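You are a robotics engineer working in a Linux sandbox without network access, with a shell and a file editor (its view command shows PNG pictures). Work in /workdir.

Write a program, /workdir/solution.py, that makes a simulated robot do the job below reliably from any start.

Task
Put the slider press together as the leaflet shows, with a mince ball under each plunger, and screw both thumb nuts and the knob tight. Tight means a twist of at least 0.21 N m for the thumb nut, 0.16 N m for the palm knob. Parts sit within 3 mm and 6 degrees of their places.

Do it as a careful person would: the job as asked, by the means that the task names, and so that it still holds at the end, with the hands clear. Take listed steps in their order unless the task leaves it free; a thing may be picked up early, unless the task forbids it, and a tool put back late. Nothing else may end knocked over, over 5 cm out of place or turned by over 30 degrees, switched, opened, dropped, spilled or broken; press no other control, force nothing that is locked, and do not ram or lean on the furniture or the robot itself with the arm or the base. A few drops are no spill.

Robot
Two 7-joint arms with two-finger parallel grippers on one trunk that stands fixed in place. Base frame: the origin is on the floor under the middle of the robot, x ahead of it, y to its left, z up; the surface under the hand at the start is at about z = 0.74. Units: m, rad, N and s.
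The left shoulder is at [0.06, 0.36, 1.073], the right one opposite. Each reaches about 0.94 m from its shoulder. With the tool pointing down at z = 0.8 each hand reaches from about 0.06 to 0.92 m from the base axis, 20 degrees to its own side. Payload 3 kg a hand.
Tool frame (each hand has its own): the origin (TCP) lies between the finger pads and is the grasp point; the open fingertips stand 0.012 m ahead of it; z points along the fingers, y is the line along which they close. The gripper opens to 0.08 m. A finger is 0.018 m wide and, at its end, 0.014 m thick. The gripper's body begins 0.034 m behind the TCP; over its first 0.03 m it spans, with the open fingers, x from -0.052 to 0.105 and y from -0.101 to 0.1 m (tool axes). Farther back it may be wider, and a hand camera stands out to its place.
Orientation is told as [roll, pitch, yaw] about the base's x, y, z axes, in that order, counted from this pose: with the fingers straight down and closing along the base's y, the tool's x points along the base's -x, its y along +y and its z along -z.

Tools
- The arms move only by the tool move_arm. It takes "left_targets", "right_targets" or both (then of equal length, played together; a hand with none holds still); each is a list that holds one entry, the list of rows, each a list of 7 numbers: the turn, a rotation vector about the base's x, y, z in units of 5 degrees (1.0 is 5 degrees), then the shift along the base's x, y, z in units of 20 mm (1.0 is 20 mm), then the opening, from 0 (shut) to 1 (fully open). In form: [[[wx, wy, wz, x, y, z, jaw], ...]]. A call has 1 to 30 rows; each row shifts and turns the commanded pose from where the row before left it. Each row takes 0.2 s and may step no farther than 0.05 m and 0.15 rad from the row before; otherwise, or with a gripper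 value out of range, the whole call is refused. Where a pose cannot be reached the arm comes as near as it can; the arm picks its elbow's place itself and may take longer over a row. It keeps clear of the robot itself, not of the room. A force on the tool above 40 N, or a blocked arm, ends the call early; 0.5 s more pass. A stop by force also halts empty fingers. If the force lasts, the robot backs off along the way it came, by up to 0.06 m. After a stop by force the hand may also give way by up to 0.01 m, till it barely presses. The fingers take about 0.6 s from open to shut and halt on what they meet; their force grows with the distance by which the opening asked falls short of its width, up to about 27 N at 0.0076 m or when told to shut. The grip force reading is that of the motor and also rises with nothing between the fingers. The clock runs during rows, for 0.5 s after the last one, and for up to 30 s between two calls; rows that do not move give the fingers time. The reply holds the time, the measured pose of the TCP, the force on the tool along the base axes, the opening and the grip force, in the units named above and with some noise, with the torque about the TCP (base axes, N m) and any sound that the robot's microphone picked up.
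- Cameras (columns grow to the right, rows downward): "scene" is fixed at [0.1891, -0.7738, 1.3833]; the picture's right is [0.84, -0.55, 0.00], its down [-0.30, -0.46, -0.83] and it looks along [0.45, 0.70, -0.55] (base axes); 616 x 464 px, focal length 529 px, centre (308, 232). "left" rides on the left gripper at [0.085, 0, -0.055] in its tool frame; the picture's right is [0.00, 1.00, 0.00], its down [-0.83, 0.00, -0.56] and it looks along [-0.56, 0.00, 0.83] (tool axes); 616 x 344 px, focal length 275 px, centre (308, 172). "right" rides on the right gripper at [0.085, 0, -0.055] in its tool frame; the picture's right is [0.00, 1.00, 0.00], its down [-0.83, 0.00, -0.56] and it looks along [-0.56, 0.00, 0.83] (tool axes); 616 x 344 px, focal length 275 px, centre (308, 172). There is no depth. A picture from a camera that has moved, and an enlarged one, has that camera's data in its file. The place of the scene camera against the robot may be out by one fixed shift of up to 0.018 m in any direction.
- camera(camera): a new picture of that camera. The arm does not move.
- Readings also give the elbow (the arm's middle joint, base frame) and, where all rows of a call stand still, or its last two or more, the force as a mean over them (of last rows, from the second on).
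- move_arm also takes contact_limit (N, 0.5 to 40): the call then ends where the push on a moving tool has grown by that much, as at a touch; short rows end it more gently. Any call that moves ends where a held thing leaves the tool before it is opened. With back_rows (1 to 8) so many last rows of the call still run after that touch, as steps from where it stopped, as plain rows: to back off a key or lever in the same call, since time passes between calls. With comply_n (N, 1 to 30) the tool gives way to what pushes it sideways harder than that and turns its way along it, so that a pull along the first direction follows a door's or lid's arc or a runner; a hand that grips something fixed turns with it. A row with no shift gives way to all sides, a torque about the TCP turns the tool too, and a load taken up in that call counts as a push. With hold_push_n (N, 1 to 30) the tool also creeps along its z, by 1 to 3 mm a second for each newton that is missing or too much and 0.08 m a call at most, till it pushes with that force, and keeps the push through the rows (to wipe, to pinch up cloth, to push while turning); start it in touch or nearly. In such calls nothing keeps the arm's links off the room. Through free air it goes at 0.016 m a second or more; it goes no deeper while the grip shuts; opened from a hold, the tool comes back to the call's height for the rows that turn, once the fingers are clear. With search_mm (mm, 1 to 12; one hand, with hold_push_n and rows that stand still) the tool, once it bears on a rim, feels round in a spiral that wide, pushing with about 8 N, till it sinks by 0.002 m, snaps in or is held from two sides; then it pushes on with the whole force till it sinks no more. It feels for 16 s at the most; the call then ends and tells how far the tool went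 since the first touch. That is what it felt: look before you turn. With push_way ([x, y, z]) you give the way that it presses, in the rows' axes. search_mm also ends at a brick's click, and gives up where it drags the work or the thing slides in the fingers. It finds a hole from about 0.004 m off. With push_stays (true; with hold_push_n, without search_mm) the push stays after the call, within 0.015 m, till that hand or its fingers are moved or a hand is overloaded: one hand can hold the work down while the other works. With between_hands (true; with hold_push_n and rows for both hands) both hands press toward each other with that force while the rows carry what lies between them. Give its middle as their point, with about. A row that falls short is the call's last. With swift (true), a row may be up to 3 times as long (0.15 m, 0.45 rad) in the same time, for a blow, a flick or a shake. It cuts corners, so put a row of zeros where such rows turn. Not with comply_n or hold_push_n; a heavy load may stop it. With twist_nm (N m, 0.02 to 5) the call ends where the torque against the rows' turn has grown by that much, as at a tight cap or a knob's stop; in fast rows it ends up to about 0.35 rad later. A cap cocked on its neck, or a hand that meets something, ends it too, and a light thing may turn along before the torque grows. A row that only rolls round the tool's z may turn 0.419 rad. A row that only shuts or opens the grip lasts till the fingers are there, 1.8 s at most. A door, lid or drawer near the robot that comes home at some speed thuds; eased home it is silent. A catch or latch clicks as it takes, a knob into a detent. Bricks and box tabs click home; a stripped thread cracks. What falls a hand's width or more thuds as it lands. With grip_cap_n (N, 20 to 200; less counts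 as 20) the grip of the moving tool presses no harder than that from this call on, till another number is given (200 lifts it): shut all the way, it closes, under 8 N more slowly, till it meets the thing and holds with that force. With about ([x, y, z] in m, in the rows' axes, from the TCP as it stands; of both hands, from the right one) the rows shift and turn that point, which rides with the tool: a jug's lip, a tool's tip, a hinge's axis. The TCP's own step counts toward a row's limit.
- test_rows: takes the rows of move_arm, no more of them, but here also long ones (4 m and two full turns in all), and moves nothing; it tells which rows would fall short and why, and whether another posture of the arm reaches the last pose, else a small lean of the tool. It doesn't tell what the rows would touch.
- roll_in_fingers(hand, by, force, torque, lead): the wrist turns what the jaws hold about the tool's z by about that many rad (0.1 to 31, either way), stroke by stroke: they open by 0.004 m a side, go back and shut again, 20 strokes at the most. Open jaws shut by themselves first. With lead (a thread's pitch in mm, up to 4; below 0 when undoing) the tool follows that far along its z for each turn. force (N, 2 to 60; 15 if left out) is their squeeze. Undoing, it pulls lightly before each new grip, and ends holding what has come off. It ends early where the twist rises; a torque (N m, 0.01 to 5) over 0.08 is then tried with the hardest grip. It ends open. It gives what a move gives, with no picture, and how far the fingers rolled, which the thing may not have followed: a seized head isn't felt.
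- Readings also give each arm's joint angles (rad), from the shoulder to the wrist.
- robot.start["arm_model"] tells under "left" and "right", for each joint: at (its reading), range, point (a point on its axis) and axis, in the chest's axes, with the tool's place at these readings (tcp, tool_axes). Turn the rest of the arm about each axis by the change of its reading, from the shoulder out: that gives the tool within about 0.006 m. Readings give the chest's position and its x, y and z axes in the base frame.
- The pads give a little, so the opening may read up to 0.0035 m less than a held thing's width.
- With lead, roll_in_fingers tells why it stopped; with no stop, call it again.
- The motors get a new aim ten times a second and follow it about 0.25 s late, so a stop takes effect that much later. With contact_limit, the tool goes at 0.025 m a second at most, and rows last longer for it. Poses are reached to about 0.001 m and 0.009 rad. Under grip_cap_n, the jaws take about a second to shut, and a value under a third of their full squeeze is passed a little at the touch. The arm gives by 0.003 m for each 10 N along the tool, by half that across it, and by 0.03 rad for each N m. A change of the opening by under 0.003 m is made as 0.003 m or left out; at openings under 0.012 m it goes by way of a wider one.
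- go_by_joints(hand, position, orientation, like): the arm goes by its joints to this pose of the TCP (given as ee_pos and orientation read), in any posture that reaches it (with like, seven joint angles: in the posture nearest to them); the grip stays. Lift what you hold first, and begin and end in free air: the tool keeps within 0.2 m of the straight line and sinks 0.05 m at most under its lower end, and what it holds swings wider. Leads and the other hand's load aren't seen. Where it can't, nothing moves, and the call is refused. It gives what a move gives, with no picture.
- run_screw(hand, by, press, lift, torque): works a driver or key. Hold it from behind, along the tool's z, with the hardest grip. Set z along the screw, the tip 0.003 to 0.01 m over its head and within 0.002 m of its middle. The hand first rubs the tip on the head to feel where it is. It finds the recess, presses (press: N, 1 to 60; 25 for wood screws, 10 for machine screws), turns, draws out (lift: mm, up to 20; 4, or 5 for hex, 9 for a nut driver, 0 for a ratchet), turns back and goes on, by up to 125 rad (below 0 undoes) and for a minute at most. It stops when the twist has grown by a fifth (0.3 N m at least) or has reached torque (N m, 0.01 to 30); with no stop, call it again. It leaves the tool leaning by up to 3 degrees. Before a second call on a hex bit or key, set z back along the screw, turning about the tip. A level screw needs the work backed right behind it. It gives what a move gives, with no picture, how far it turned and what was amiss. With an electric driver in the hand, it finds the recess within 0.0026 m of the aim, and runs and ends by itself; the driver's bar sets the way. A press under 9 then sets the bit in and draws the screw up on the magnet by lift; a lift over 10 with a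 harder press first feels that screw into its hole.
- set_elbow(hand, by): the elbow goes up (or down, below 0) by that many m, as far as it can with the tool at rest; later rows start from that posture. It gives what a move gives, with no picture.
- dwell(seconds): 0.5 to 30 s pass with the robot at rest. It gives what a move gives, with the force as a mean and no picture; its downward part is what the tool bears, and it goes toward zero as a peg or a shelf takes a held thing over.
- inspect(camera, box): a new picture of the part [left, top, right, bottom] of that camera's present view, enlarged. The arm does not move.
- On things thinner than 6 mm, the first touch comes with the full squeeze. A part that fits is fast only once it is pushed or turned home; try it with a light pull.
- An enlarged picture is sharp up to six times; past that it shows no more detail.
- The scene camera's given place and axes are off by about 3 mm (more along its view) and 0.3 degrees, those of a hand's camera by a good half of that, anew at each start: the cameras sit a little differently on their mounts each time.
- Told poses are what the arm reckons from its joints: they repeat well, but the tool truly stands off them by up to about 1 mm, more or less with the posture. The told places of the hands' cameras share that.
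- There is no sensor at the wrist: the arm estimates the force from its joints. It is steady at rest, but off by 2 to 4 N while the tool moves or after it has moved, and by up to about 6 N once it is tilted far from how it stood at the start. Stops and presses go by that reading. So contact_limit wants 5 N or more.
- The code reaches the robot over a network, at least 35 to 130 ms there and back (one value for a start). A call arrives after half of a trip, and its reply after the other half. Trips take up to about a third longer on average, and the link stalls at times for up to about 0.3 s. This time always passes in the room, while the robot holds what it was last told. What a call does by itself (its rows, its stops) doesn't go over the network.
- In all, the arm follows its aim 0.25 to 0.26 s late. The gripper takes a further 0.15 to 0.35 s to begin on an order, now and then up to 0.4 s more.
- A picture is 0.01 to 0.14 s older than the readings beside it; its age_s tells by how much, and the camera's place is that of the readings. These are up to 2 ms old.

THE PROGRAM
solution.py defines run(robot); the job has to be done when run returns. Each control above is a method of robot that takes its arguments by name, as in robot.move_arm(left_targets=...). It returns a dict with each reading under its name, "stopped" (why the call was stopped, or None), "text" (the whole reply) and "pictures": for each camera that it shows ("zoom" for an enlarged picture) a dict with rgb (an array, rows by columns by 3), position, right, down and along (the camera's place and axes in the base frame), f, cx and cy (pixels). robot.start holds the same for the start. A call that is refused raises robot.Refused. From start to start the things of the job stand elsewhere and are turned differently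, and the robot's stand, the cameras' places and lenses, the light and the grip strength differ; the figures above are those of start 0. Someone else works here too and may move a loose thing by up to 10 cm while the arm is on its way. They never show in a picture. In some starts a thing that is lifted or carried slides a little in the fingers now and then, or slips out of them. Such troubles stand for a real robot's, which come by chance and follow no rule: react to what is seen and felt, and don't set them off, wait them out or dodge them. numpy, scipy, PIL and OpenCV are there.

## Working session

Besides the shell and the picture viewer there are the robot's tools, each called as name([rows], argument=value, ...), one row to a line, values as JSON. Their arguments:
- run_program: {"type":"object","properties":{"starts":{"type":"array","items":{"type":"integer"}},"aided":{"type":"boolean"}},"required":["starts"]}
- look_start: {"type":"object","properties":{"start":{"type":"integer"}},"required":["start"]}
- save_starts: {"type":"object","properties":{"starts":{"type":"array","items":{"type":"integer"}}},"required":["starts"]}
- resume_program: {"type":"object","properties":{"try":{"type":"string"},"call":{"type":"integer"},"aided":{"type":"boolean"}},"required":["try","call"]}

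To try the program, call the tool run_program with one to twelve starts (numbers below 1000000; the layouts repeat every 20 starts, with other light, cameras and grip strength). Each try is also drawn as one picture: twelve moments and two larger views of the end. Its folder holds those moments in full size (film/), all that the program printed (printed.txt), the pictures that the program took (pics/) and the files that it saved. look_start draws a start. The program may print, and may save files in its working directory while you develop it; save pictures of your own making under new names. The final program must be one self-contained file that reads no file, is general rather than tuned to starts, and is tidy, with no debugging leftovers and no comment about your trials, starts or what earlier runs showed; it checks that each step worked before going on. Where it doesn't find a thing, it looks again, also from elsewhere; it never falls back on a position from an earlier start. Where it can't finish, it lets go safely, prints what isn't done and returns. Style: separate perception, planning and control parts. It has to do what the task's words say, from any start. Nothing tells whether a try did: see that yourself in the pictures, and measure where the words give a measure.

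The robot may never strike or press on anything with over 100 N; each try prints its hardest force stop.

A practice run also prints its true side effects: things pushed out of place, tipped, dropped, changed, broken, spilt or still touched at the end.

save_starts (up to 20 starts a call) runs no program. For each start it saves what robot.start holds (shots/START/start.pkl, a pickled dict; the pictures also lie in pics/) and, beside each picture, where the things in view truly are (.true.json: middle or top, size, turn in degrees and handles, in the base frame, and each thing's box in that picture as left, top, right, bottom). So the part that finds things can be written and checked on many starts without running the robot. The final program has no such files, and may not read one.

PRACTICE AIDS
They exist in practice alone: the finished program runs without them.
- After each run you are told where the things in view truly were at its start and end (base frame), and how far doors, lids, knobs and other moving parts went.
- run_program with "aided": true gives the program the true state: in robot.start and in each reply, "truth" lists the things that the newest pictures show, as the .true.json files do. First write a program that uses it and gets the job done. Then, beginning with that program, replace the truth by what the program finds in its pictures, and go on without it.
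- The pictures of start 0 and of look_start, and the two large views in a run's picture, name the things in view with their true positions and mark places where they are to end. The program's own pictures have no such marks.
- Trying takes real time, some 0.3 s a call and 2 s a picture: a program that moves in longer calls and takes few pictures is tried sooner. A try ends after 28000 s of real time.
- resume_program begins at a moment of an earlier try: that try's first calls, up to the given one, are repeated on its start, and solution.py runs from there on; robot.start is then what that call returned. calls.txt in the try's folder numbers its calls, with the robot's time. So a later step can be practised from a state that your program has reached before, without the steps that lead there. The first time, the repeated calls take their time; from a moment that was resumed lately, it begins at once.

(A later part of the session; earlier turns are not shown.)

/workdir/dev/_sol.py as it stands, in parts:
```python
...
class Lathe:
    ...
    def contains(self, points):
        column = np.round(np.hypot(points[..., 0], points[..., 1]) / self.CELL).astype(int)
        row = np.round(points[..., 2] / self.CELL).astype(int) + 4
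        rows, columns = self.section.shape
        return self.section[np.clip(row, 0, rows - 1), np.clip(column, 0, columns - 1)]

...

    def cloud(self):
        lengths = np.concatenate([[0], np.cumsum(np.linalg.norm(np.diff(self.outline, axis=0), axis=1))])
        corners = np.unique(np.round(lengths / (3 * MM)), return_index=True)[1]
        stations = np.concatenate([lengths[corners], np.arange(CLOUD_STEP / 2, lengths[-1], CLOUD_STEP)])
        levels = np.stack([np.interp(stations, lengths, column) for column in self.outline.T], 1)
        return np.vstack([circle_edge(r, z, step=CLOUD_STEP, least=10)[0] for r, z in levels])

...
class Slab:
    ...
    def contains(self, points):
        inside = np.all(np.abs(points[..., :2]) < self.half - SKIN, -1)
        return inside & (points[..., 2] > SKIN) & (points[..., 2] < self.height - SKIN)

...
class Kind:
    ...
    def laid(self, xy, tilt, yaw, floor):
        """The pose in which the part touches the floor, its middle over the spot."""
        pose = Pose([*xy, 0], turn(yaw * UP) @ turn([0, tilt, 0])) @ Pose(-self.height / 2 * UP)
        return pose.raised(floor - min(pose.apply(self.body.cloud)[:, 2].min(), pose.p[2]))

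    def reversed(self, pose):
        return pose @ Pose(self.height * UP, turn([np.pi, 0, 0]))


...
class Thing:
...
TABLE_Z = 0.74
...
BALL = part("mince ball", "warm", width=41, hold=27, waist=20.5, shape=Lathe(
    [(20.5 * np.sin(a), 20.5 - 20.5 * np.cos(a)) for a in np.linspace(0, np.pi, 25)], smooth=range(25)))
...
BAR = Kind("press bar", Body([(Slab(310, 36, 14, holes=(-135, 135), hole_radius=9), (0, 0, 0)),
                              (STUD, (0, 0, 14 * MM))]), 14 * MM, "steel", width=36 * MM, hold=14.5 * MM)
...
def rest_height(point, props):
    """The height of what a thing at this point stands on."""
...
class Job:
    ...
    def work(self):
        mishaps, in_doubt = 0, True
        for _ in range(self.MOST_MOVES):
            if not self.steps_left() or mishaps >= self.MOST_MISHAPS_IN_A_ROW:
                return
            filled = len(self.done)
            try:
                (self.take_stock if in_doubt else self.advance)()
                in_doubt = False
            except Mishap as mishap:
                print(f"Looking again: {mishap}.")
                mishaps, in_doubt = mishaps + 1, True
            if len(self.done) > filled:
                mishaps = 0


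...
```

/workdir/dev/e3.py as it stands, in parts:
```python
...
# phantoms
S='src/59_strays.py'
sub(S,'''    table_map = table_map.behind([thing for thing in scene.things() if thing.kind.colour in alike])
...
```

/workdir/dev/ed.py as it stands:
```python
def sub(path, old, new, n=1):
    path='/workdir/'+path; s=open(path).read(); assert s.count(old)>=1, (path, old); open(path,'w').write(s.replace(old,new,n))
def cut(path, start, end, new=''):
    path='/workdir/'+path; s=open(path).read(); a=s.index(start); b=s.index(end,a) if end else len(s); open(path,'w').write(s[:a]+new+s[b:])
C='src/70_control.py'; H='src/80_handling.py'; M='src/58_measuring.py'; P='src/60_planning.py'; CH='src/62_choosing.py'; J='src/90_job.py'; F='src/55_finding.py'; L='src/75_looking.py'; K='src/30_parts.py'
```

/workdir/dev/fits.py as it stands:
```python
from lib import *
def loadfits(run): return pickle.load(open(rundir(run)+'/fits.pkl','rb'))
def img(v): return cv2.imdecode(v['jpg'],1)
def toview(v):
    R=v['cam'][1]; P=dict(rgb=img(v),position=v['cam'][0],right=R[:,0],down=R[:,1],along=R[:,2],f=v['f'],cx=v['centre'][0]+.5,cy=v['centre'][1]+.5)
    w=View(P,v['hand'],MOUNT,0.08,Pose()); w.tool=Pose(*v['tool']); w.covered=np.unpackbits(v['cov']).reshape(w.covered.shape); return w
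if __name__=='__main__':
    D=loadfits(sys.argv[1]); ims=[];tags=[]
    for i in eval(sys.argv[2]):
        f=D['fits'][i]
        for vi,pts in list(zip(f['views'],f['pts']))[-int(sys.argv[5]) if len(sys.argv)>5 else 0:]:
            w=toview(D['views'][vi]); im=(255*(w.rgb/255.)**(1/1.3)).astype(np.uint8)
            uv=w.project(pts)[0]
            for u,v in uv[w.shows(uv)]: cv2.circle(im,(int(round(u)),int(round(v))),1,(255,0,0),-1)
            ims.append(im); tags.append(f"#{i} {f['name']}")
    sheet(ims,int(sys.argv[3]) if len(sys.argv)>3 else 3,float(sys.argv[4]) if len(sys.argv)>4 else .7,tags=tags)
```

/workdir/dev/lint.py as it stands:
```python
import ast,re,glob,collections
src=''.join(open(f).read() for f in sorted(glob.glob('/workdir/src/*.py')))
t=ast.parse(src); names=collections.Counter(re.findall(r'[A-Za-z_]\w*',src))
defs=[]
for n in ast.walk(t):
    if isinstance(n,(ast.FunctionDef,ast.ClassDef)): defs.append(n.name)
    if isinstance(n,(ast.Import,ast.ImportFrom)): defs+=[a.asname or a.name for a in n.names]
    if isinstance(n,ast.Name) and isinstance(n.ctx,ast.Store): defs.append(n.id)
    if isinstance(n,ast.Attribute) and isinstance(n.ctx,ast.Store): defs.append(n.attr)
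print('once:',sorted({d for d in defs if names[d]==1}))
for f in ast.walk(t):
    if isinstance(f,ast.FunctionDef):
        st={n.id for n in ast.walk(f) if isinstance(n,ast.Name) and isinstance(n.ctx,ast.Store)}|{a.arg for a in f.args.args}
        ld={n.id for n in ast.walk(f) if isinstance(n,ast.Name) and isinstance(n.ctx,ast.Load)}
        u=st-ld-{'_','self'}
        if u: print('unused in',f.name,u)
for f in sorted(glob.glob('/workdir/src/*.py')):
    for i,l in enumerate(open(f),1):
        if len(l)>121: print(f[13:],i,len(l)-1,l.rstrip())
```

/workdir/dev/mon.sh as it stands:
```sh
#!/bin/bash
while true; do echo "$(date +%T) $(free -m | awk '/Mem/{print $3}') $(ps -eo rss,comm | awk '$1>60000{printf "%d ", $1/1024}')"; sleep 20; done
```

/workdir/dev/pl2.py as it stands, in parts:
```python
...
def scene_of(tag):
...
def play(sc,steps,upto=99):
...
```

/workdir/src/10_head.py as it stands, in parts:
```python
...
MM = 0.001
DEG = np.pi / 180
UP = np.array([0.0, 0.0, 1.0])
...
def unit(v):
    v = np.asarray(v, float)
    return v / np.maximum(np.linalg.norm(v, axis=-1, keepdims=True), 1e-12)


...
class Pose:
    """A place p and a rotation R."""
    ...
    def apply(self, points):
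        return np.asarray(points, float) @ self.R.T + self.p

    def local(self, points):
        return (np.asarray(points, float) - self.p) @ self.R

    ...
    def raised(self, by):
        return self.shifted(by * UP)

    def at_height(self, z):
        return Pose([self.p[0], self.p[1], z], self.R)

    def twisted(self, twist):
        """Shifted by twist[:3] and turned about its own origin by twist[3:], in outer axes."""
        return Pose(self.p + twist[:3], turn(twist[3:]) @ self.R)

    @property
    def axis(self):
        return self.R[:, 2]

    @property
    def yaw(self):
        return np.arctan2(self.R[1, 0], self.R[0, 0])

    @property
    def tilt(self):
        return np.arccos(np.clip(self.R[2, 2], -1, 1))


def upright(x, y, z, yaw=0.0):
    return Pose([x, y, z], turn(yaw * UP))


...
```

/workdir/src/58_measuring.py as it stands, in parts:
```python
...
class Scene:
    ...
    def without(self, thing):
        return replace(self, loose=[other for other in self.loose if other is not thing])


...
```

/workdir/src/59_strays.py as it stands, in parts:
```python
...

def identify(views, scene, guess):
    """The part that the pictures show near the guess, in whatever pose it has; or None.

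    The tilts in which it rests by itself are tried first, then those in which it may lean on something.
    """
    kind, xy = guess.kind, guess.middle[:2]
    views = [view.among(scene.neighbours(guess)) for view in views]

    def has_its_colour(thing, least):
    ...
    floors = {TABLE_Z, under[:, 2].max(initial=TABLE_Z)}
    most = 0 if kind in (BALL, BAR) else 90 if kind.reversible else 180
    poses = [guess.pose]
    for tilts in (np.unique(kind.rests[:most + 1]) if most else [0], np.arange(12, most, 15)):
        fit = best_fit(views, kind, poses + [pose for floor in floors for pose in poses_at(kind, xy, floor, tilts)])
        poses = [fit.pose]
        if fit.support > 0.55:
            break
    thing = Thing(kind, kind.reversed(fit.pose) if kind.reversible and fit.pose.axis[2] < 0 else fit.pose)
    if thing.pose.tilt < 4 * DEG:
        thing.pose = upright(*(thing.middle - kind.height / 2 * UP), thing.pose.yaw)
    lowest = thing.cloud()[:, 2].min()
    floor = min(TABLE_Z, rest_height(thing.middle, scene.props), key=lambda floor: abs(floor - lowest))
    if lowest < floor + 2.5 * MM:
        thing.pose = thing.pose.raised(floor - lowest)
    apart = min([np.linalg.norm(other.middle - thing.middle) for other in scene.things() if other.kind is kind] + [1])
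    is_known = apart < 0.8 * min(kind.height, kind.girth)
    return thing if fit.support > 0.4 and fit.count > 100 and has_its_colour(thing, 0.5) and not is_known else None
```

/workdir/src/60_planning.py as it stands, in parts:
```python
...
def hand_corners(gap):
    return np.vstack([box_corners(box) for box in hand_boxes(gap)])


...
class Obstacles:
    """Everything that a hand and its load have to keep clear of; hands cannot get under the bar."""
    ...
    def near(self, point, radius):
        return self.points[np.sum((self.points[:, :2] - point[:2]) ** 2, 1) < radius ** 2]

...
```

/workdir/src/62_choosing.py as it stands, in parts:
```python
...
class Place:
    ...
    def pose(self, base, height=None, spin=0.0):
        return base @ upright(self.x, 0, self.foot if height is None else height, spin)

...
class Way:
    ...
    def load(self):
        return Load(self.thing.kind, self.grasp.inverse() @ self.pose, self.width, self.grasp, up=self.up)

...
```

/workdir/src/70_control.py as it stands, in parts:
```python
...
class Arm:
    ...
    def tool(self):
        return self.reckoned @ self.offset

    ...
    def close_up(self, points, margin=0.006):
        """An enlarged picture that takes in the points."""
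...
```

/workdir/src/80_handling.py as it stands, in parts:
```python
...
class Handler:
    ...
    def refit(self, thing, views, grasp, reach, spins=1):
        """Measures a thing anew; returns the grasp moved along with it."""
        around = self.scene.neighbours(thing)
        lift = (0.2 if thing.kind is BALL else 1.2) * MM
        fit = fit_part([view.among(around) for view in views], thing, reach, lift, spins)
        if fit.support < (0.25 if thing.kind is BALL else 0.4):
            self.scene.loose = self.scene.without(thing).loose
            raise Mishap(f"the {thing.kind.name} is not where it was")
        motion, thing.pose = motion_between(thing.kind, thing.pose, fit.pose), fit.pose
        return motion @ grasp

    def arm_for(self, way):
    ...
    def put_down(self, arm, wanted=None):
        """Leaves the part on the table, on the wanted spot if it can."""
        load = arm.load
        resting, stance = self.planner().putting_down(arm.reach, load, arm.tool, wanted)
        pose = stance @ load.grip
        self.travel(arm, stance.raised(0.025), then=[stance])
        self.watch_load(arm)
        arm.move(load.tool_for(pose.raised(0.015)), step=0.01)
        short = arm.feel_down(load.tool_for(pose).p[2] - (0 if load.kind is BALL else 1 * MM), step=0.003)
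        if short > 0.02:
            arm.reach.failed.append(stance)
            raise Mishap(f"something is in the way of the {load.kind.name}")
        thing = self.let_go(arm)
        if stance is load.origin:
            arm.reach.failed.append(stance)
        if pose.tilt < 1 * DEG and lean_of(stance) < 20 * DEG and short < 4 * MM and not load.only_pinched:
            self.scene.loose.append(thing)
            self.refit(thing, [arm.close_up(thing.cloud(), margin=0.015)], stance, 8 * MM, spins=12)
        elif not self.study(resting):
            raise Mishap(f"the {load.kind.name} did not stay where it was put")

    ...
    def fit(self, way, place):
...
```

```bash
cd /workdir; sed -n 104,375p src/62_choosing.py
```

```text
def pinches(thing):
    """The tool's poses that pinch a thing, or the bar's stud, from any side, each with the width between the pads."""
    if thing.kind is BAR:
        thing = Thing(replace(BAR, body=alone(STUD)), thing.pose @ Pose(BAR.height * UP))
    kind, cloud = thing.kind, thing.cloud()
    points = [thing.pose.apply(share * kind.height * UP) for share in ((0.5, 0.15, 0.85) if kind is SPRING else (0.5,))]
    for point, yaw in product(points, np.arange(-180, 180, 10) * DEG):
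        across = tool_axes(yaw)[:, 1]
        spread = (cloud[np.abs((cloud - point) @ np.cross(UP, across)) < 0.02] - point) @ across
        middle = point + across * (spread.max() + spread.min()) / 2
        for lean in np.array([0, 20, 35, 50, 60, -20, -30]) * DEG:
            yield pads_at(middle, cloud[:, 2].min(), yaw, lean), np.ptp(spread)


def tools_holding(load, pose):
    """The tool's poses that hold the load in this pose, whatever its spin, the fingers level."""
    spins = spins_of(load.kind)
    if load.kind.round and pose.tilt > 1 * DEG:
        wanted, now, turns = ((pose.R[2], load.up, [0]) if load.only_pinched
                              else (np.cross(UP, pose.axis) @ pose.R, load.grip.R[1], [0, np.pi]))
        spins = np.arctan2(wanted[1], wanted[0]) - np.arctan2(now[1], now[0]) + turns
    return [load.tool_for(pose @ upright(0, 0, 0, spin)) for spin in spins]


def lowest_point(tool, load):
    """The height of the hand's lowest corner when it lets go of the load."""
    return tool.apply(hand_corners(opening_to_leave(load.gap)))[:, 2].min()


def release_tilts(load, room=1 * MM):
    """The tilts in which the hand can leave the load to rest, each with the tilt to let go at.

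    In whole degrees. The table may stop the hand from turning the part all the way; it then tips
    over the rest of the way by itself.
    """
    kind, best = load.kind, {}
    if load.only_pinched:
        tilt = round(np.arccos(np.clip(load.up[2], -1, 1)) / DEG)
        return {kind.rests[tilt] if tilt else 0: tilt}
    for tilt in range(0, 181 if kind.round and kind is not BALL else 1, 2):
        rest = kind.rests[tilt] if tilt else 0
        if abs(tilt - rest) >= abs(best.get(rest, rest + 40) - rest):
            continue
        tools = tools_holding(load, kind.laid((0, 0), tilt * DEG, 0, 0))[:2]
        if ((tilt == rest or np.ptp(kind.rests[max(tilt - 3, 0):tilt + 4]) == 0)
                and any(lean_of(tool) < MOST_LEAN and lowest_point(tool, load) > room for tool in tools)):
            best[rest] = tilt
            if tilt == 0:
                break
    return best


@dataclass
class Spot:
    """Where on the table a part is to rest, and in which tilt (in whole degrees)."""
    xy: np.ndarray
    yaw: float
    rest: int

    def holding(self, kind, tilt=None):
        return Thing(kind, kind.laid(self.xy, (self.rest if tilt is None else tilt) * DEG, self.yaw, TABLE_Z))


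@dataclass
class Way:
    """How a hand takes a thing: the thing's pose, the tool's, and how good that is."""
    reach: Reach
    thing: Thing
    pose: Pose
    grasp: Pose
    width: float
    opening: float
    merit: float
    up: np.ndarray = None

    @cached_property
    def load(self):
        return Load(self.thing.kind, self.grasp.inverse() @ self.pose, self.width, self.grasp, up=self.up)

    @cached_property
    def releases(self):
        return release_tilts(self.load)


class Planner:
    GOOD = 0.007

    def __init__(self, scene, reaches):
        self.scene, self.reaches = scene, reaches
        self._ways, self._obstacles = {}, {}

    def supposing(self, **changes):
        return Planner(replace(self.scene, **changes), self.reaches)

    def obstacles(self, without=None):
        if without not in self._obstacles:
            self._obstacles[without] = Obstacles(self.scene.without(without))
        return self._obstacles[without]

    def ways_to_take(self, thing):
        """Each hand's ways; for a thing that stands, from the plainest up to the first good one."""
        if thing not in self._ways:
            ways = self._ways[thing] = []
            width = thing.kind.width if thing.stands else thing.kind.girth
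            for reach in self.reaches:
                for pose, tools in holds(thing):
                    for opening in (opening_to_take(width), width + 0.006):
                        grasp, merit = best_stance(reach, self.obstacles(thing), tools, opening)
                        merit = min(merit, opening - width - 0.003)
                        if merit > 0.0015:
                            ways.append(Way(reach, thing, pose, grasp, width, opening, merit))
                            break
                    if merit > self.GOOD and thing.stands:
                        break
        return self._ways[thing]

    def ways_to_pinch(self, thing):
        """The best few ways to get hold of a thing anyhow. It stays in the fingers best where it is narrow."""
        ways = []
        for (tool, width), reach in product(pinches(thing), self.reaches):
            opening = min(width + 0.008, FULL_OPENING)
            grasp, merit = best_stance(reach, self.obstacles(thing), [tool], opening)
            if min(merit, opening - width - 0.005) > 0.0007:
                merit = min(merit, 0.005) - 0.2 * width
                ways.append(Way(reach, thing, thing.pose, grasp, width, opening, merit, thing.pose.R[2]))
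        return sorted(ways, key=lambda way: -way.merit)[:6]

    def stance(self, reach, load, pose, without=None):
        """The best pose of the tool that holds the load in this pose, and its merit."""
        return best_stance(reach, self.obstacles(without), tools_holding(load, pose), opening_to_leave(load.gap))

    def direct_way(self, thing, place):
        """The best way to take the thing straight to the place, or None."""
        best = None
        for way in self.ways_to_take(thing) if thing.stands else ():
            end = place.pose(self.scene.base, place.release_height(way.load.grip))
            tool, room = self.stance(way.reach, way.load, end, thing)
            if tool is not None and lean_of(tool) < (5 if place.kind in TWISTED_IN else 35) * DEG:
                across = sum(max(0, -way.reach.side * pose.p[1]) for pose in (way.grasp, tool))
                merit = min(way.merit, 0.010) + 2 * min(room, 0.005) - 0.01 * across - 0.012 * lean_of(tool)
                if best is None or merit > best.merit:
                    best = replace(way, merit=merit)
        return best

    def begun_fitting(self, places):
        """A part that is partly in its place already: a way to take it, and its place; or None."""
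        for thing, place in product(self.scene.loose, places):
            if place.has_begun(self.scene.base, thing):
                for way in self.ways_to_take(thing):
                    if lean_of(way.grasp) < 8 * DEG:
                        return way, place
        return None

    def next_fitting(self, places):
        """Shares the step's loose parts out among its places. Returns a way and its place."""
        things = [thing for thing in self.scene.loose if thing.kind is places[0].kind][:len(places)]
        ways = {(thing, place): self.direct_way(thing, place) for thing in things for place in places}
        pairs = max((list(zip(things, order)) for order in permutations(places, len(things))),
                    key=lambda pairs: sum(ways[pair].merit + 1 for pair in pairs if ways[pair]))
        for pair in sorted(pairs, key=lambda pair: places.index(pair[1])):
            if ways[pair]:
                return ways[pair], pair[1]
        return None

    def free_spots(self, thing, rest):
        """Spots on the open table for the thing in this tilt, spread from near to far."""
        grid = np.stack(np.meshgrid(np.arange(0.27, 0.8, 0.02), np.arange(-0.55, 0.5, 0.02)), -1).reshape(-1, 2)
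        obstacles, used = self.obstacles(thing), [(9, 9)]
        for xy in grid[np.argsort(np.linalg.norm(grid - thing.middle[:2], axis=1))]:
            if np.linalg.norm(xy - used, axis=1).min() < 0.05 or len(obstacles.near(xy, 0.025)):
                continue
            yaws = [0] if thing.kind.round else thing.pose.yaw / DEG + np.array([0, 30, -30, 60, -60, 90])
            for spot in (Spot(xy, yaw * DEG, rest) for yaw in (range(0, 360, 20) if rest else yaws)):
                there = spot.holding(thing.kind)
                if (obstacles.load_clearance(there) > 0.018
                        and self.scene.room.is_open(there.cloud()[:, :2], 0.03).all()):
                    used.append(xy)
                    yield spot

    def release(self, reach, load, spot, tilt, without=None):
        """The tool's pose in which to let go of the load at this tilt, to rest on the spot; or None."""
        yaws = np.arange(0, 360, 15) * DEG if tilt and not spot.rest else [spot.yaw]
        poses = [replace(spot, yaw=yaw).holding(load.kind, tilt).pose for yaw in yaws]
        tools = [tool for pose in poses for tool in tools_holding(load, pose)]
        tools = [tool.raised(np.clip(TABLE_Z + 2 * MM - lowest_point(tool, load), 0, 4 * MM)) for tool in tools]
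        tool, merit = best_stance(reach, self.obstacles(without), tools, opening_to_leave(load.gap))
        return tool if merit > 0.002 else None

    def putting_down(self, reach, load, tool, wanted=None):
        """Where the hand can leave its load, on the wanted spot if it can: the part at rest, and the tool's pose.

        Where there is no other room, the part goes back to where it was taken.
        """
        tilts, thing = release_tilts(load) or release_tilts(load, -2 * MM), load.carried(tool)
        first = [wanted] if wanted and wanted.rest in tilts else []
        for spot in chain(first, *(self.free_spots(thing, rest) for rest in sorted(tilts))):
            if stance := self.release(reach, load, spot, tilts[spot.rest]):
                return spot.holding(load.kind), stance
        return load.carried(load.origin), load.origin

    def parking(self, thing, serves, ways=None):
        """A way to take the thing, and a spot for it that serves, as near upright as may be; or None.

        serves is asked with the planner and the thing as they would be then.
        """
        ways = ways or sorted(self.ways_to_take(thing), key=lambda way: 0.012 * lean_of(way.grasp) - way.merit)
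        releases = {release for way in ways for release in way.releases.items() if release[0] == 0 or not thing.stands}
        for rest, tilt in sorted(releases, key=lambda release: (release[0], abs(release[1] - release[0]))):
            able = [way for way in ways if way.releases.get(rest) == tilt]
            for spot in self.free_spots(thing, rest):
                way = next((way for way in able if self.release(way.reach, way.load, spot, tilt, thing)), None)
                there = spot.holding(thing.kind)
                if way and serves(self.supposing(loose=self.scene.without(thing).loose + [there]), there):
                    return way, spot
        return None

    def making_way(self, things, serves, spots=(), anyhow=True):
        """A parking move of one of the things that serves, else of what stands near it or the spots.

        Where there is none, the thing may be pinched anyhow to get it out.
        """
        for thing in things:
            if move := self.parking(thing, serves):
                return move
        for thing in things:
            helps = serves if self.ways_to_take(thing) else Planner.ways_to_take
            for other in self.scene.without(thing).loose:
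                near = np.linalg.norm(other.middle - [thing.middle, *spots], axis=1).min() < 0.2
                if near and helps(self.supposing(loose=self.scene.without(other).loose), thing):
                    if move := self.parking(other, lambda planner, _: helps(planner, thing)):
                        return move
        for thing in things if anyhow else ():
            if move := self.parking(thing, serves, self.ways_to_pinch(thing)):
                return move
        return None

    def can_raise(self, thing):
        """Whether one move can bring a thing that lies nearer to standing."""
        return any(rest < thing.pose.tilt / DEG - 45 for way in self.ways_to_take(thing) for rest in way.releases)

    def next_clearing(self):
        """Moves what has fallen on the press off it."""
        fallen = [thing for thing in self.scene.loose if self.scene.is_on_press(thing)]
        return self.making_way(fallen, lambda planner, thing: thing.stands or planner.can_raise(thing))

    def next_detour(self, places):
        """Where no part can go straight to a place: moves the part, or what is in its way."""
        def goes_well(planner, thing):
            if not thing.stands:
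                return planner.can_raise(thing)
            return any(way and way.merit > 0.005 for way in (planner.direct_way(thing, place) for place in places))

        things = [thing for thing in self.scene.loose if thing.kind is places[0].kind]
        return self.making_way(things, goes_well, [place.pose(self.scene.base).p for place in places])

    def next_rescue(self, steps):
        """Moves a part of a later step that the first of these steps would shut in."""
        def merit(steps_done, thing):
            built = self.scene.done + [place for step in steps_done for place in step]
            ways = self.supposing(loose=[thing], done=built).ways_to_take(thing)
            return max((way.merit - 0.012 * lean_of(way.grasp) for way in ways), default=-1)

        for index, step in enumerate(steps[1:], 1):
            things = [thing for thing in self.scene.loose
                      if thing.kind is step[0].kind and np.linalg.norm(thing.middle - self.scene.base.p) < 0.3
                      and merit(steps[:1], thing) < min(0.004, merit([], thing) - 0.001)]
            if move := self.making_way(things, lambda _, thing: merit(steps[:index], thing) > self.GOOD, anyhow=False):
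                return move
        return None
```

```bash
cd /workdir; cat dev/ev.sh; for d in runs/043_*; do echo "== $d $(grep -c 'NIP True' $d/trace.txt) NIPs, false $(grep -c 'NIP False' $d/trace.txt); $(grep -o 'heard: [a-z ]*' $d/trace.txt | sort | uniq -c | tr '\n' ' ')"; grep -B1 MISHAP $d/trace.txt | grep -v '^--' | cut -c1-190; done
```

```text
#!/bin/bash
# events of all starts of a run
for d in /workdir/runs/$1_start*; do echo "== $(basename $d)"; grep -E "left the tool|SLID|thud|MISHAP|ASTRAY|TAKE|PUTDOWN|SHORT|passed its limit|Traceback" $d/trace.txt | sed 's/stopped in //; s/  */ /g; s/F \[[^]]*\] Tz[-0-9.]* //' | cut -c1-${3:-150} | awk '/TAKE/{t=$0;next}{if(t!=""){print t;t=""} print}' | head -${2:-14}; done
== runs/043_start100 6 NIPs, false 0; 
== runs/043_start101 6 NIPs, false 0; 
[711 1284]     STRAYS [0.47, -0.69, -0.31, 2.51, 0.0, 1.78, -2.73] [([300.0, -315.0, 1121.0], 172), ([306.0, -314.0, 1121.0], 156), ([315.0, -314.0, 1121.0], 132), ([324.0, -313.0, 1121.0], 
[711 1284] MISHAP the right arm cannot follow its way
== runs/043_start102 6 NIPs, false 0; 
[189 245]     fit#36 part ball sup0.13 n170 d [-7.3  2.   0. ] rot [0. 0. 0.]
[189 245] MISHAP the mince ball is not where it was
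== runs/043_start103 6 NIPs, false 0; 
== runs/043_start104 6 NIPs, false 0; 
[480 608]     move l [548.8  53.7  89.7] F [-0.8  0.2 -0.2] Tz-0.18 gap0.0 gf25 stopped in row 7 (left hand): the held thing left the tool
[480 608] MISHAP the left arm did not get where it was sent
== runs/043_start105 6 NIPs, false 0; 
[449 540]     fit#94 part bar sup0.11 n332 d [-4.3 -2.4  0.1] rot [ 0.  -0.  -0.1]
[449 540] MISHAP the press bar is not where it was
== runs/043_start106 0 NIPs, false 0;       1 heard: thud 
[339 414]     move l [613.4 299.8  60. ] F [-0.5  1.7  0.5] Tz0.20 gap0.0 gf22 stopped in row 8 (left hand): the held thing left the tool
[339 414] MISHAP the left arm did not get where it was sent
[627 785]     move l [522.9  94.1 185.4] F [0.5 1.  0.1] Tz0.08 gap0.0 gf22 stopped in row 10 (left hand): the held thing left the tool heard: thud
[627 785] MISHAP the left arm did not get where it was sent
== runs/043_start107 6 NIPs, false 0;       1 heard: thud 
[54 96]     move l [582.5 -75.2 100.1] F [-0.7 -0.9 -0.2] Tz-0.18 gap41.3 gf0 stopped in row 18 (left hand): the held thing left the tool heard: thud
[54 96] MISHAP the left arm did not get where it was sent
[434 568]     move r [ 621.3 -354.9   52.2] F [ 0.7  1.  -0.7] Tz-0.06 gap0.0 gf21 stopped in row 1 (right hand): the held thing left the tool
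[434 568] MISHAP the right arm did not get where it was sent
== runs/043_start108 7 NIPs, false 1; 
[163 228]     fit#30 part ring sup0.03 n478 d [-10.6  -0.9  -0. ] rot [0. 0. 0.]
[163 228] MISHAP the mould ring is not where it was
== runs/043_start109 6 NIPs, false 0; 
[144 194]     fit#23 part ring sup0.08 n477 d [-2.4  8.5  0. ] rot [0. 0. 0.]
[144 194] MISHAP the mould ring is not where it was
== runs/043_start110 6 NIPs, false 0; 
[44 77]     fit#0 part disc sup0.02 n334 d [-5.4  1.9 -3.1] rot [0. 0. 0.]
[44 77] MISHAP the lifter disc is not where it was
== runs/043_start111 6 NIPs, false 0;       1 heard: thud 
[53 88]     move l [513.7 -72.6 160.8] F [ 0.1  0.1 -0.1] Tz0.06 gap0.0 gf19 stopped in row 14 (left hand): the held thing left the tool heard: thud
[53 88] MISHAP the left arm did not get where it was sent
[103 187]     fit#8 mark  sup0.63 n2464 d [-1.4 -1.4  0.2] rot [ 0.  0. -0.]
[103 187] MISHAP the lifter disc slipped out of the fingers
```

```bash
cd /workdir; grep -n "def confirm" -B32 -A22 src/55_finding.py | cut -c1-150; for d in runs/04[23]_*; do grep -A12 "TAKE bar" $d/trace.txt | grep -E "gap3[5-6]\.[0-9] gf[2-9]" | head -1 | awk '{print $5,$6,$7,$8}' | sed 's/F.*//' ; done | tr '\n' ' '
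```

```text
83-class Finder:
84-    """Lists the things that a map shows: colours suggest them and their edges bear them out."""
85-
86-    def __init__(self, views, room=None):
87-        self.views, self.map = views, TableMap(views)
88-        self.room = room or find_room(self.map)
89-        self.area = self.room.is_open(self.map.xy) & (np.linalg.norm(self.map.xy, axis=-1) < FARTHEST)
90-        self.props = []
91-        self.props = [prop for kind in (PLATE, STAND) for cue in self._cues(kind)
92-                      for prop in self._suggestions(kind, cue, 1)]
93-
94-    def _clear_of(self, thing, margin):
95-        outline = cv2.convexHull(np.float32((thing.cloud()[:, :2] - self.map.low) / self.map.CELL))
96-        patch = cv2.fillConvexPoly(np.zeros(self.area.shape, np.uint8), np.int32(outline[:, 0, ::-1]), 1)
97-        return ndimage.distance_transform_edt(patch == 0) * self.map.CELL > margin
98-
99-    def leave_out(self, thing):
100-        self.area &= self._clear_of(thing, 0.010)
101-
102-    def find(self, kind, count):
103-        doubtful = kind in (NUT, SPRING)
104-        found = []
105-        for cue in self._cues(kind) if count else ():
106-            fits = [self._fit(thing) for thing in self._suggestions(kind, cue, count - len(found) + 2 * doubtful)]
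107-            for fit in sorted(fits, key=lambda fit: -fit.support)[:count - len(found)]:
108-                if fit.support > (0.43 if doubtful else 0.25):
109-                    found.append(Thing(kind, fit.pose))
110-                    self.leave_out(found[-1])
111-            if len(found) == count:
112-                break
113-        return found
114-
115:    def confirm(self, thing):
116-        """The thing in a list if it still stands where it did, else an empty list."""
117-        fit = self._fit(thing)
118-        if fit.support < 0.35:
119-            return []
120-        self.leave_out(Thing(thing.kind, fit.pose))
121-        return [Thing(thing.kind, fit.pose)]
122-
123-    def _fit(self, thing):
124-        views = sorted((v for v in self.views if v.shows(v.project(thing.middle)[0], 10)),
125-                       key=lambda v: np.linalg.norm(v.eye - thing.middle))
126-        views = [v for v in views if v.hand == views[0].hand][:3]
127-        fit = fit_part(views, thing, 7 * MM, spins=5)
128-        return replace(fit, pose=fit.pose.at_height(thing.pose.p[2])) if thing.pose.tilt < 1 * DEG else fit
129-
130-    def _suggestions(self, kind, cue, count):
131-        score, yaws, least, rest = cue
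132-        apart = max(0.04, 0.9 * np.ptp(kind.body.cloud[:, 0]))
133-        stands = [prop for prop in self.props if prop.kind is STAND and kind.colour == STAND.colour]
134-        area = reduce(np.logical_and, [self._clear_of(stand, 0) for stand in stands], self.area)
135-        peaks = self.map.peaks(np.where(area, score, -9), least, apart, count)
136-        return [Thing(kind, upright(*place, rest_height([*place, 0], self.props), yaws[cell]) @ rest)
137-                for place, _, cell in peaks]
[452. -43.1 12.8]  [ 423.9 -144.5 16.6] [ 387.9 -183. 13.8] [ 525.9 -130.1 13.3] [475.6 28.2 13.5]  [472.1 -56.5 14.1]  [404.8 -47. 13.4]  [ 360.5 -115.9 13.7] [438. 47. 12.6]  [452.9 -41.9 14. ] [ 425.2 -143.9 13.6] [ 388.1 -182. 14.1] [517.4 -79.2 13. ] [ 525.3 -130.5 14.6] [429.8 9.3 13.6]  [476.3 28.9 12.4]  [472.9 -56.5 14.7]  [ 441.9 -123.8 14.6] [403.7 -48.1 14.2]  [ 359.3 -116. 14.1] [ 433.7 -122.7 14.2] 
```

```bash
cd /workdir/dev; python - <<'E'
from ed import *
ST='src/59_strays.py'
sub(CH,'''        tilt = round(np.arccos(np.clip(load.up[2], -1, 1)) / DEG)
''','''        tilt = round(np.arccos(np.clip(load.up[2], -1, 1)) / DEG) if kind.round else 0
''')
sub(K,'''    def cloud(self):
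        return self.pose.apply(self.kind.body.cloud)
''','''    @property
    def lowest(self):
        return min(self.cloud()[:, 2].min(), self.pose.p[2])

    def cloud(self):
        return self.pose.apply(self.kind.body.cloud)
''')
sub(K,'''        return pose.raised(floor - min(pose.apply(self.body.cloud)[:, 2].min(), pose.p[2]))
''','''        return pose.raised(floor - Thing(self, pose).lowest)
''')
cut(ST,'''    thing = Thing(kind, kind.reversed(fit.pose)''','''    apart = min(''','''    thing = settled(kind, fit.pose, scene.props)
''')
sub(ST,'''def identify(views, scene, guess):''','''def settled(kind, pose, props):
    """The part in a fitted pose, rid of the small tilts and gaps that are only errors of the fit."""
    thing = Thing(kind, kind.reversed(pose) if kind.reversible and pose.axis[2] < 0 else pose)
    middle, along = thing.middle, thing.pose.R[:, 0]
    if kind is BAR and thing.pose.tilt < 15 * DEG:
        across = unit(np.cross(UP, along))
        thing.pose = Pose(middle, np.column_stack([along, across, np.cross(along, across)])) @ Pose(-kind.height / 2 * UP)
    if thing.pose.tilt < (1.5 if kind is BAR else 4) * DEG:
        thing.pose = upright(*(middle - kind.height / 2 * UP), thing.pose.yaw)
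    floor = min(TABLE_Z, rest_height(middle, props), key=lambda floor: abs(floor - thing.lowest))
    if thing.lowest < floor + 2.5 * MM:
        thing.pose = thing.pose.raised(floor - thing.lowest)
    return thing


def identify(views, scene, guess):''')
sub(ST,'''        across = unit(np.cross(UP, along))
        thing.pose = Pose(middle, np.column_stack([along, across, np.cross(along, across)])) @ Pose(-kind.height / 2 * UP)
''','''        across = unit(np.cross(UP, along))
        axes = np.column_stack([along, across, np.cross(along, across)])
        thing.pose = Pose(middle, axes) @ Pose(-kind.height / 2 * UP)
''')
sub(H,'''        """Measures a thing anew; returns the grasp moved along with it."""''','''        """Measures a thing anew; returns the grasp moved along with it, but not onto the table."""''')
sub(H,'''        return motion @ grasp
''','''        planned, moved = (tool.apply(hand_corners(0))[:, 2].min() for tool in (grasp, motion @ grasp))
        return (motion @ grasp).raised(max(0, min(planned, TABLE_Z + 1.5 * MM) - moved))
''')
sub(H,'''            self.refit(thing, [arm.close_up(thing.cloud(), margin=0.015)], stance, 8 * MM, spins=12)
''','''            self.refit(thing, [arm.close_up(thing.cloud(), margin=0.015)], stance, 8 * MM, spins=12)
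            thing.pose = thing.pose.at_height(max(resting.pose.p[2], TABLE_Z))
''')
sub(J,'''            except Mishap as mishap:
                print(f"Looking again: {mishap}.")
''','''            except Exception as mishap:  # a step or a computation failed; either may work on a fresh look
                print(f"Looking again: {mishap}.")
''')
sub(J,'''        except Mishap as mishap:
            print(f"The hands''','''        except Exception as mishap:
            print(f"The hands''')
E
python lint.py; cd ..; sed -n '/TAKE knob/,$p' runs/043_start101/trace.txt | grep -v -E "fit#|roll|NIP| move " | cut -c1-200 | head -40; grep -n "rests" src/*.py | cut -c1-140
```

```text
once: ['__matmul__']
unused in edges {'eye'}
[696 1265] TAKE knob right [ 298.4 -315.2  740. ] yaw172 lean30 tilt0
[701 1273]     feel short-0.3 drift [  0.7   0.1 -27.2]
[704 1275]     lineup 2 [ 0.4  1.  -0.4] [-0.2 -0.2 -0.3] yaw172
[707 1278] PUTDOWN knob (array([ 390., -310.]), 0)
[708 1282]     SWING 2 q [ 0.1 -0.6 -0.   2.5  0.1  1.8 -2.9] room-0.216
[709 1283]     go_b r [ 300.4 -314.5  381.5] F [ 0.1 -0.2 -1.3] Tz0.19 gap42.3 gf31 
[710 1284]     go_b r [ 300.4 -314.7  381.4] F [-0.5 -0.8 -1.3] Tz0.22 gap42.3 gf30 
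[711 1284]     STRAYS [0.47, -0.69, -0.31, 2.51, 0.0, 1.78, -2.73] [([300.0, -315.0, 1121.0], 172), ([306.0, -314.0, 1121.0], 156), ([315.0, -314.0, 1121.0], 132), ([324.0, -313.0, 1121.0], 108), ([33
[711 1284] MISHAP the right arm cannot follow its way
[712 1286] PUTDOWN knob None
[713 1287]     SWING 2 q [ 0.5 -0.7 -0.3  2.5  0.   1.8 -2.7] room0.030
[714 1288]     go_b r [ 299.8 -314.2  401.1] F [ 0.1 -1.4 -1.2] Tz0.17 gap42.3 gf31 
[715 1289]     go_b r [ 299.9 -314.4  400.9] F [-0.1 -1.7 -0.7] Tz0.22 gap42.3 gf31 
[720 1294]     feel short0.7 drift [ -0.4   0.4 -15.4]
[722 1297] STUDY knob [ 330.  -310.   761.8]
[726 1301]     SWING 2 q [ 0.  -0.6  0.   2.9  0.   0.8 -2.6] room0.006
[727 1302]     go_b r [ 372.1 -336.   225.4] F [-0.1 -0.3 -0.6] Tz0.16 gap80.0 gf0 
[728 1303]     go_b r [ 372.1 -336.1  225.6] F [-0.4  0.  -0.7] Tz0.16 gap80.0 gf0 
[734 1311]     best sup0.90 n427 tilt1
[734 1311]     STUDIED (array([ 328.1, -309.1,  761.8]), 0, '')
[754 1337] SURVEY base [ 517.7 -140.7  739.7] -88.8 missing {} [] guesses []
[754 1337] TAKE knob right [ 327.7 -308.8  740. ] yaw-180 lean15 tilt0
[755 1341]     SWING 2 q [-0.4 -0.6 -0.   2.6 -0.   1.2 -0.4] room0.030
[756 1342]     go_b r [ 380.6 -502.4  359.1] F [ 0.   0.  -0.4] Tz0.25 gap80.0 gf0 
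[757 1343]     go_b r [ 379.7 -502.3  359.2] F [ 0.5  0.  -0.3] Tz0.20 gap80.0 gf0 
[762 1353]     feel short-0.2 drift [ -0.5  -0.  -28.8]
[765 1355]     lineup 2 [ 0.8 -0.1 -0.6] [ 0.1 -0.1  0.2] yaw-180
[768 1358] PUTDOWN knob (array([ 370., -270.]), 0)
[773 1364]     feel short1.4 drift [  0.3   0.  -14.1]
[776 1366] TAKE knob right [ 371.9 -270.4  740.2] yaw15 lean0 tilt0
[781 1374]     feel short-0.6 drift [  0.1  -0.3 -32.3]
[785 1378] INSERT knob 0
[794 1386]     lineup 3 [-0.1  0.   5.2] [-0.2 -0.2 -0.4] yaw24
[795 1387]     feel short4.2 drift [ 0.2  0.3 -8.5]
[796 1390]     twist short0.8
[833 1650]     SEATED knob 
[834 1654] END elbow 0.4161
src/30_parts.py:25:    def rests(self):
src/55_finding.py:48:    """Fits a thing that rests on something; lift and tilt tell how far off these may be.
src/59_strays.py:89:    The tilts in which it rests by itself are tried first, then those in which it may lean on something.
src/59_strays.py:105:    for tilts in (np.unique(kind.rests[:most + 1]) if most else [0], np.arange(12, most, 15)):
src/62_choosing.py:143:        return {kind.rests[tilt] if tilt else 0: tilt}
src/62_choosing.py:145:        rest = kind.rests[tilt] if tilt else 0
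src/62_choosing.py:149:        if ((tilt == rest or np.ptp(kind.rests[max(tilt - 3, 0):tilt + 4]) == 0)
```

```bash
cd /workdir/dev; cat > id4.py <<'E'
from pl2 import *
D=loadfits('43:106'); n=len(D['surveys']); sc,steps=scene_of(f'43:106:{n-1}')
s=D['studies'][-1]; g=Thing(BAR,Pose(*s['guess'])); sc.loose=[t for t in sc.loose if t.kind is not BAR]
t=identify([toview(v) for v in s['views']],sc,g); print(t.pose.p,t.pose.tilt/DEG,t.pose.yaw/DEG)
sc.loose.append(t); print(play(sc,steps))
E
python id4.py 2>&1 | tail -5 | cut -c1-400
cat > fuzz.py <<'E'
from pl2 import *
import multiprocessing as mp, traceback
TAGS=['43:100','43:101','43:103','43:106','43:109','43:110']
def one(seed):
    r=np.random.default_rng(seed); tag=TAGS[seed%len(TAGS)]; sc,steps=scene_of(tag+':0')
    k=int(r.integers(9)); kind=steps[k][0].kind
    for st in steps[:k]:
        sc.done+=st; sc.loose=[t for t in sc.loose if t.kind is not st[0].kind]
    n=int(r.integers(len(steps[k])))
    for p in steps[k][:n]: sc.done.append(p); sc.loose.remove(next(t for t in sc.loose if t.kind is kind))
    t=next(t for t in sc.loose if t.kind is kind); ob=Obstacles(sc.without(t)); start=t.middle[:2]; goal=steps[k][n].pose(sc.base).p[:2]
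    for _ in range(300):
        xy=start+(goal-start)*r.random()+r.normal(0,.03,2)
        if kind is BAR: tilt=r.choice([0,0,3,5]); yaw=t.pose.yaw+r.normal(0,.3)
        elif kind is BALL: tilt=0; yaw=0
        else: tilt=r.choice(np.unique(kind.rests)); yaw=r.random()*6.28
        if kind.reversible and tilt>90: tilt=0
        onbase=np.all(np.abs(sc.base.local([*xy,0])[:2])<[.155,.045])
        t.pose=kind.laid(xy,tilt*DEG,yaw,TABLE_Z+.018*onbase)
        pts=ob.near(t.middle,.2); pts=pts[pts[:,2]>TABLE_Z+.02] if onbase else pts
        from scipy.spatial import cKDTree
        if not len(pts) or cKDTree(pts).query(t.cloud())[0].min()>.003 and not kind.body.members[0][0].contains(t.pose.local(pts)).any(): break
    d=f"{seed} {tag} {kind.name.split()[-1]} t{tilt} at{(sc.base.local(t.middle)[:2]*1000).round()} "
    try: return d+play(sc,steps,k+1)
    except Exception: return d+'CRASH '+traceback.format_exc()[-400:]
if __name__=='__main__':
    for t in TAGS: scene_of(t+':0')
    with mp.Pool(2) as p:
        for o in p.imap_unordered(one,range(int(sys.argv[1]),int(sys.argv[2]))): print(o,flush=True)
E
timeout 500 python fuzz.py 0 200 > /tmp/fuzz.log 2>&1; wc -l /tmp/fuzz.log; grep -E -A6 "CRASH" /tmp/fuzz.log | head -30; grep STUCK /tmp/fuzz.log | sed 's/\[array.*//' | cut -c1-220
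```

```text
[0.4925 0.1267 0.74  ] 0.0 -90.05729198795441
[DETOUR bar l lean35 [0.49 0.13]t0->[0.43 0.03]t0/0] barL(4,13.5) busL busL nutL nutR knoL t4/2.5
156 /tmp/fuzz.log
8 43:103 bush t90 at[-148.   38.] busR STUCK guide bush 
49 43:101 disc t180 at[-168.    3.] disL STUCK lifter disc 
94 43:109 disc t0 at[-80. -53.] disL^15 disL^15 STUCK lifter disc 
148 43:109 disc t180 at[-159.  -18.] disL^15 STUCK lifter disc 
```

```bash
cd /workdir; cat src/*.py > solution.py; python3 -c "import solution" && wc -l solution.py; grep -n -E "open\(|pickle|truth|print\(" solution.py; rm -rf __pycache__; cp solution.py /workdir/dev/clean_044.py; pgrep -af "fuzz|mon.sh"
```

```text
2734 solution.py
843:    def is_open(self, xy, margin=0.012):
869:    for place, _, cell in table_map.peaks(score * room.is_open(table_map.xy, 0.05), 0.55, 1, 1):
921:        self.area = self.room.is_open(self.map.xy) & (np.linalg.norm(self.map.xy, axis=-1) < FARTHEST)
1212:    area = scene.room.is_open(table_map.xy, 0.035) & (np.linalg.norm(table_map.xy, axis=-1) < FARTHEST)
1886:                        and self.scene.room.is_open(there.cloud()[:, :2], 0.03).all()):
2718:                print(f"Looking again: {mishap}.")
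2732:            print(f"The hands are not at rest: {mishap}.")
2734:    print("Not fitted: " + ", ".join(missing) if missing else "The press is put together.")
```

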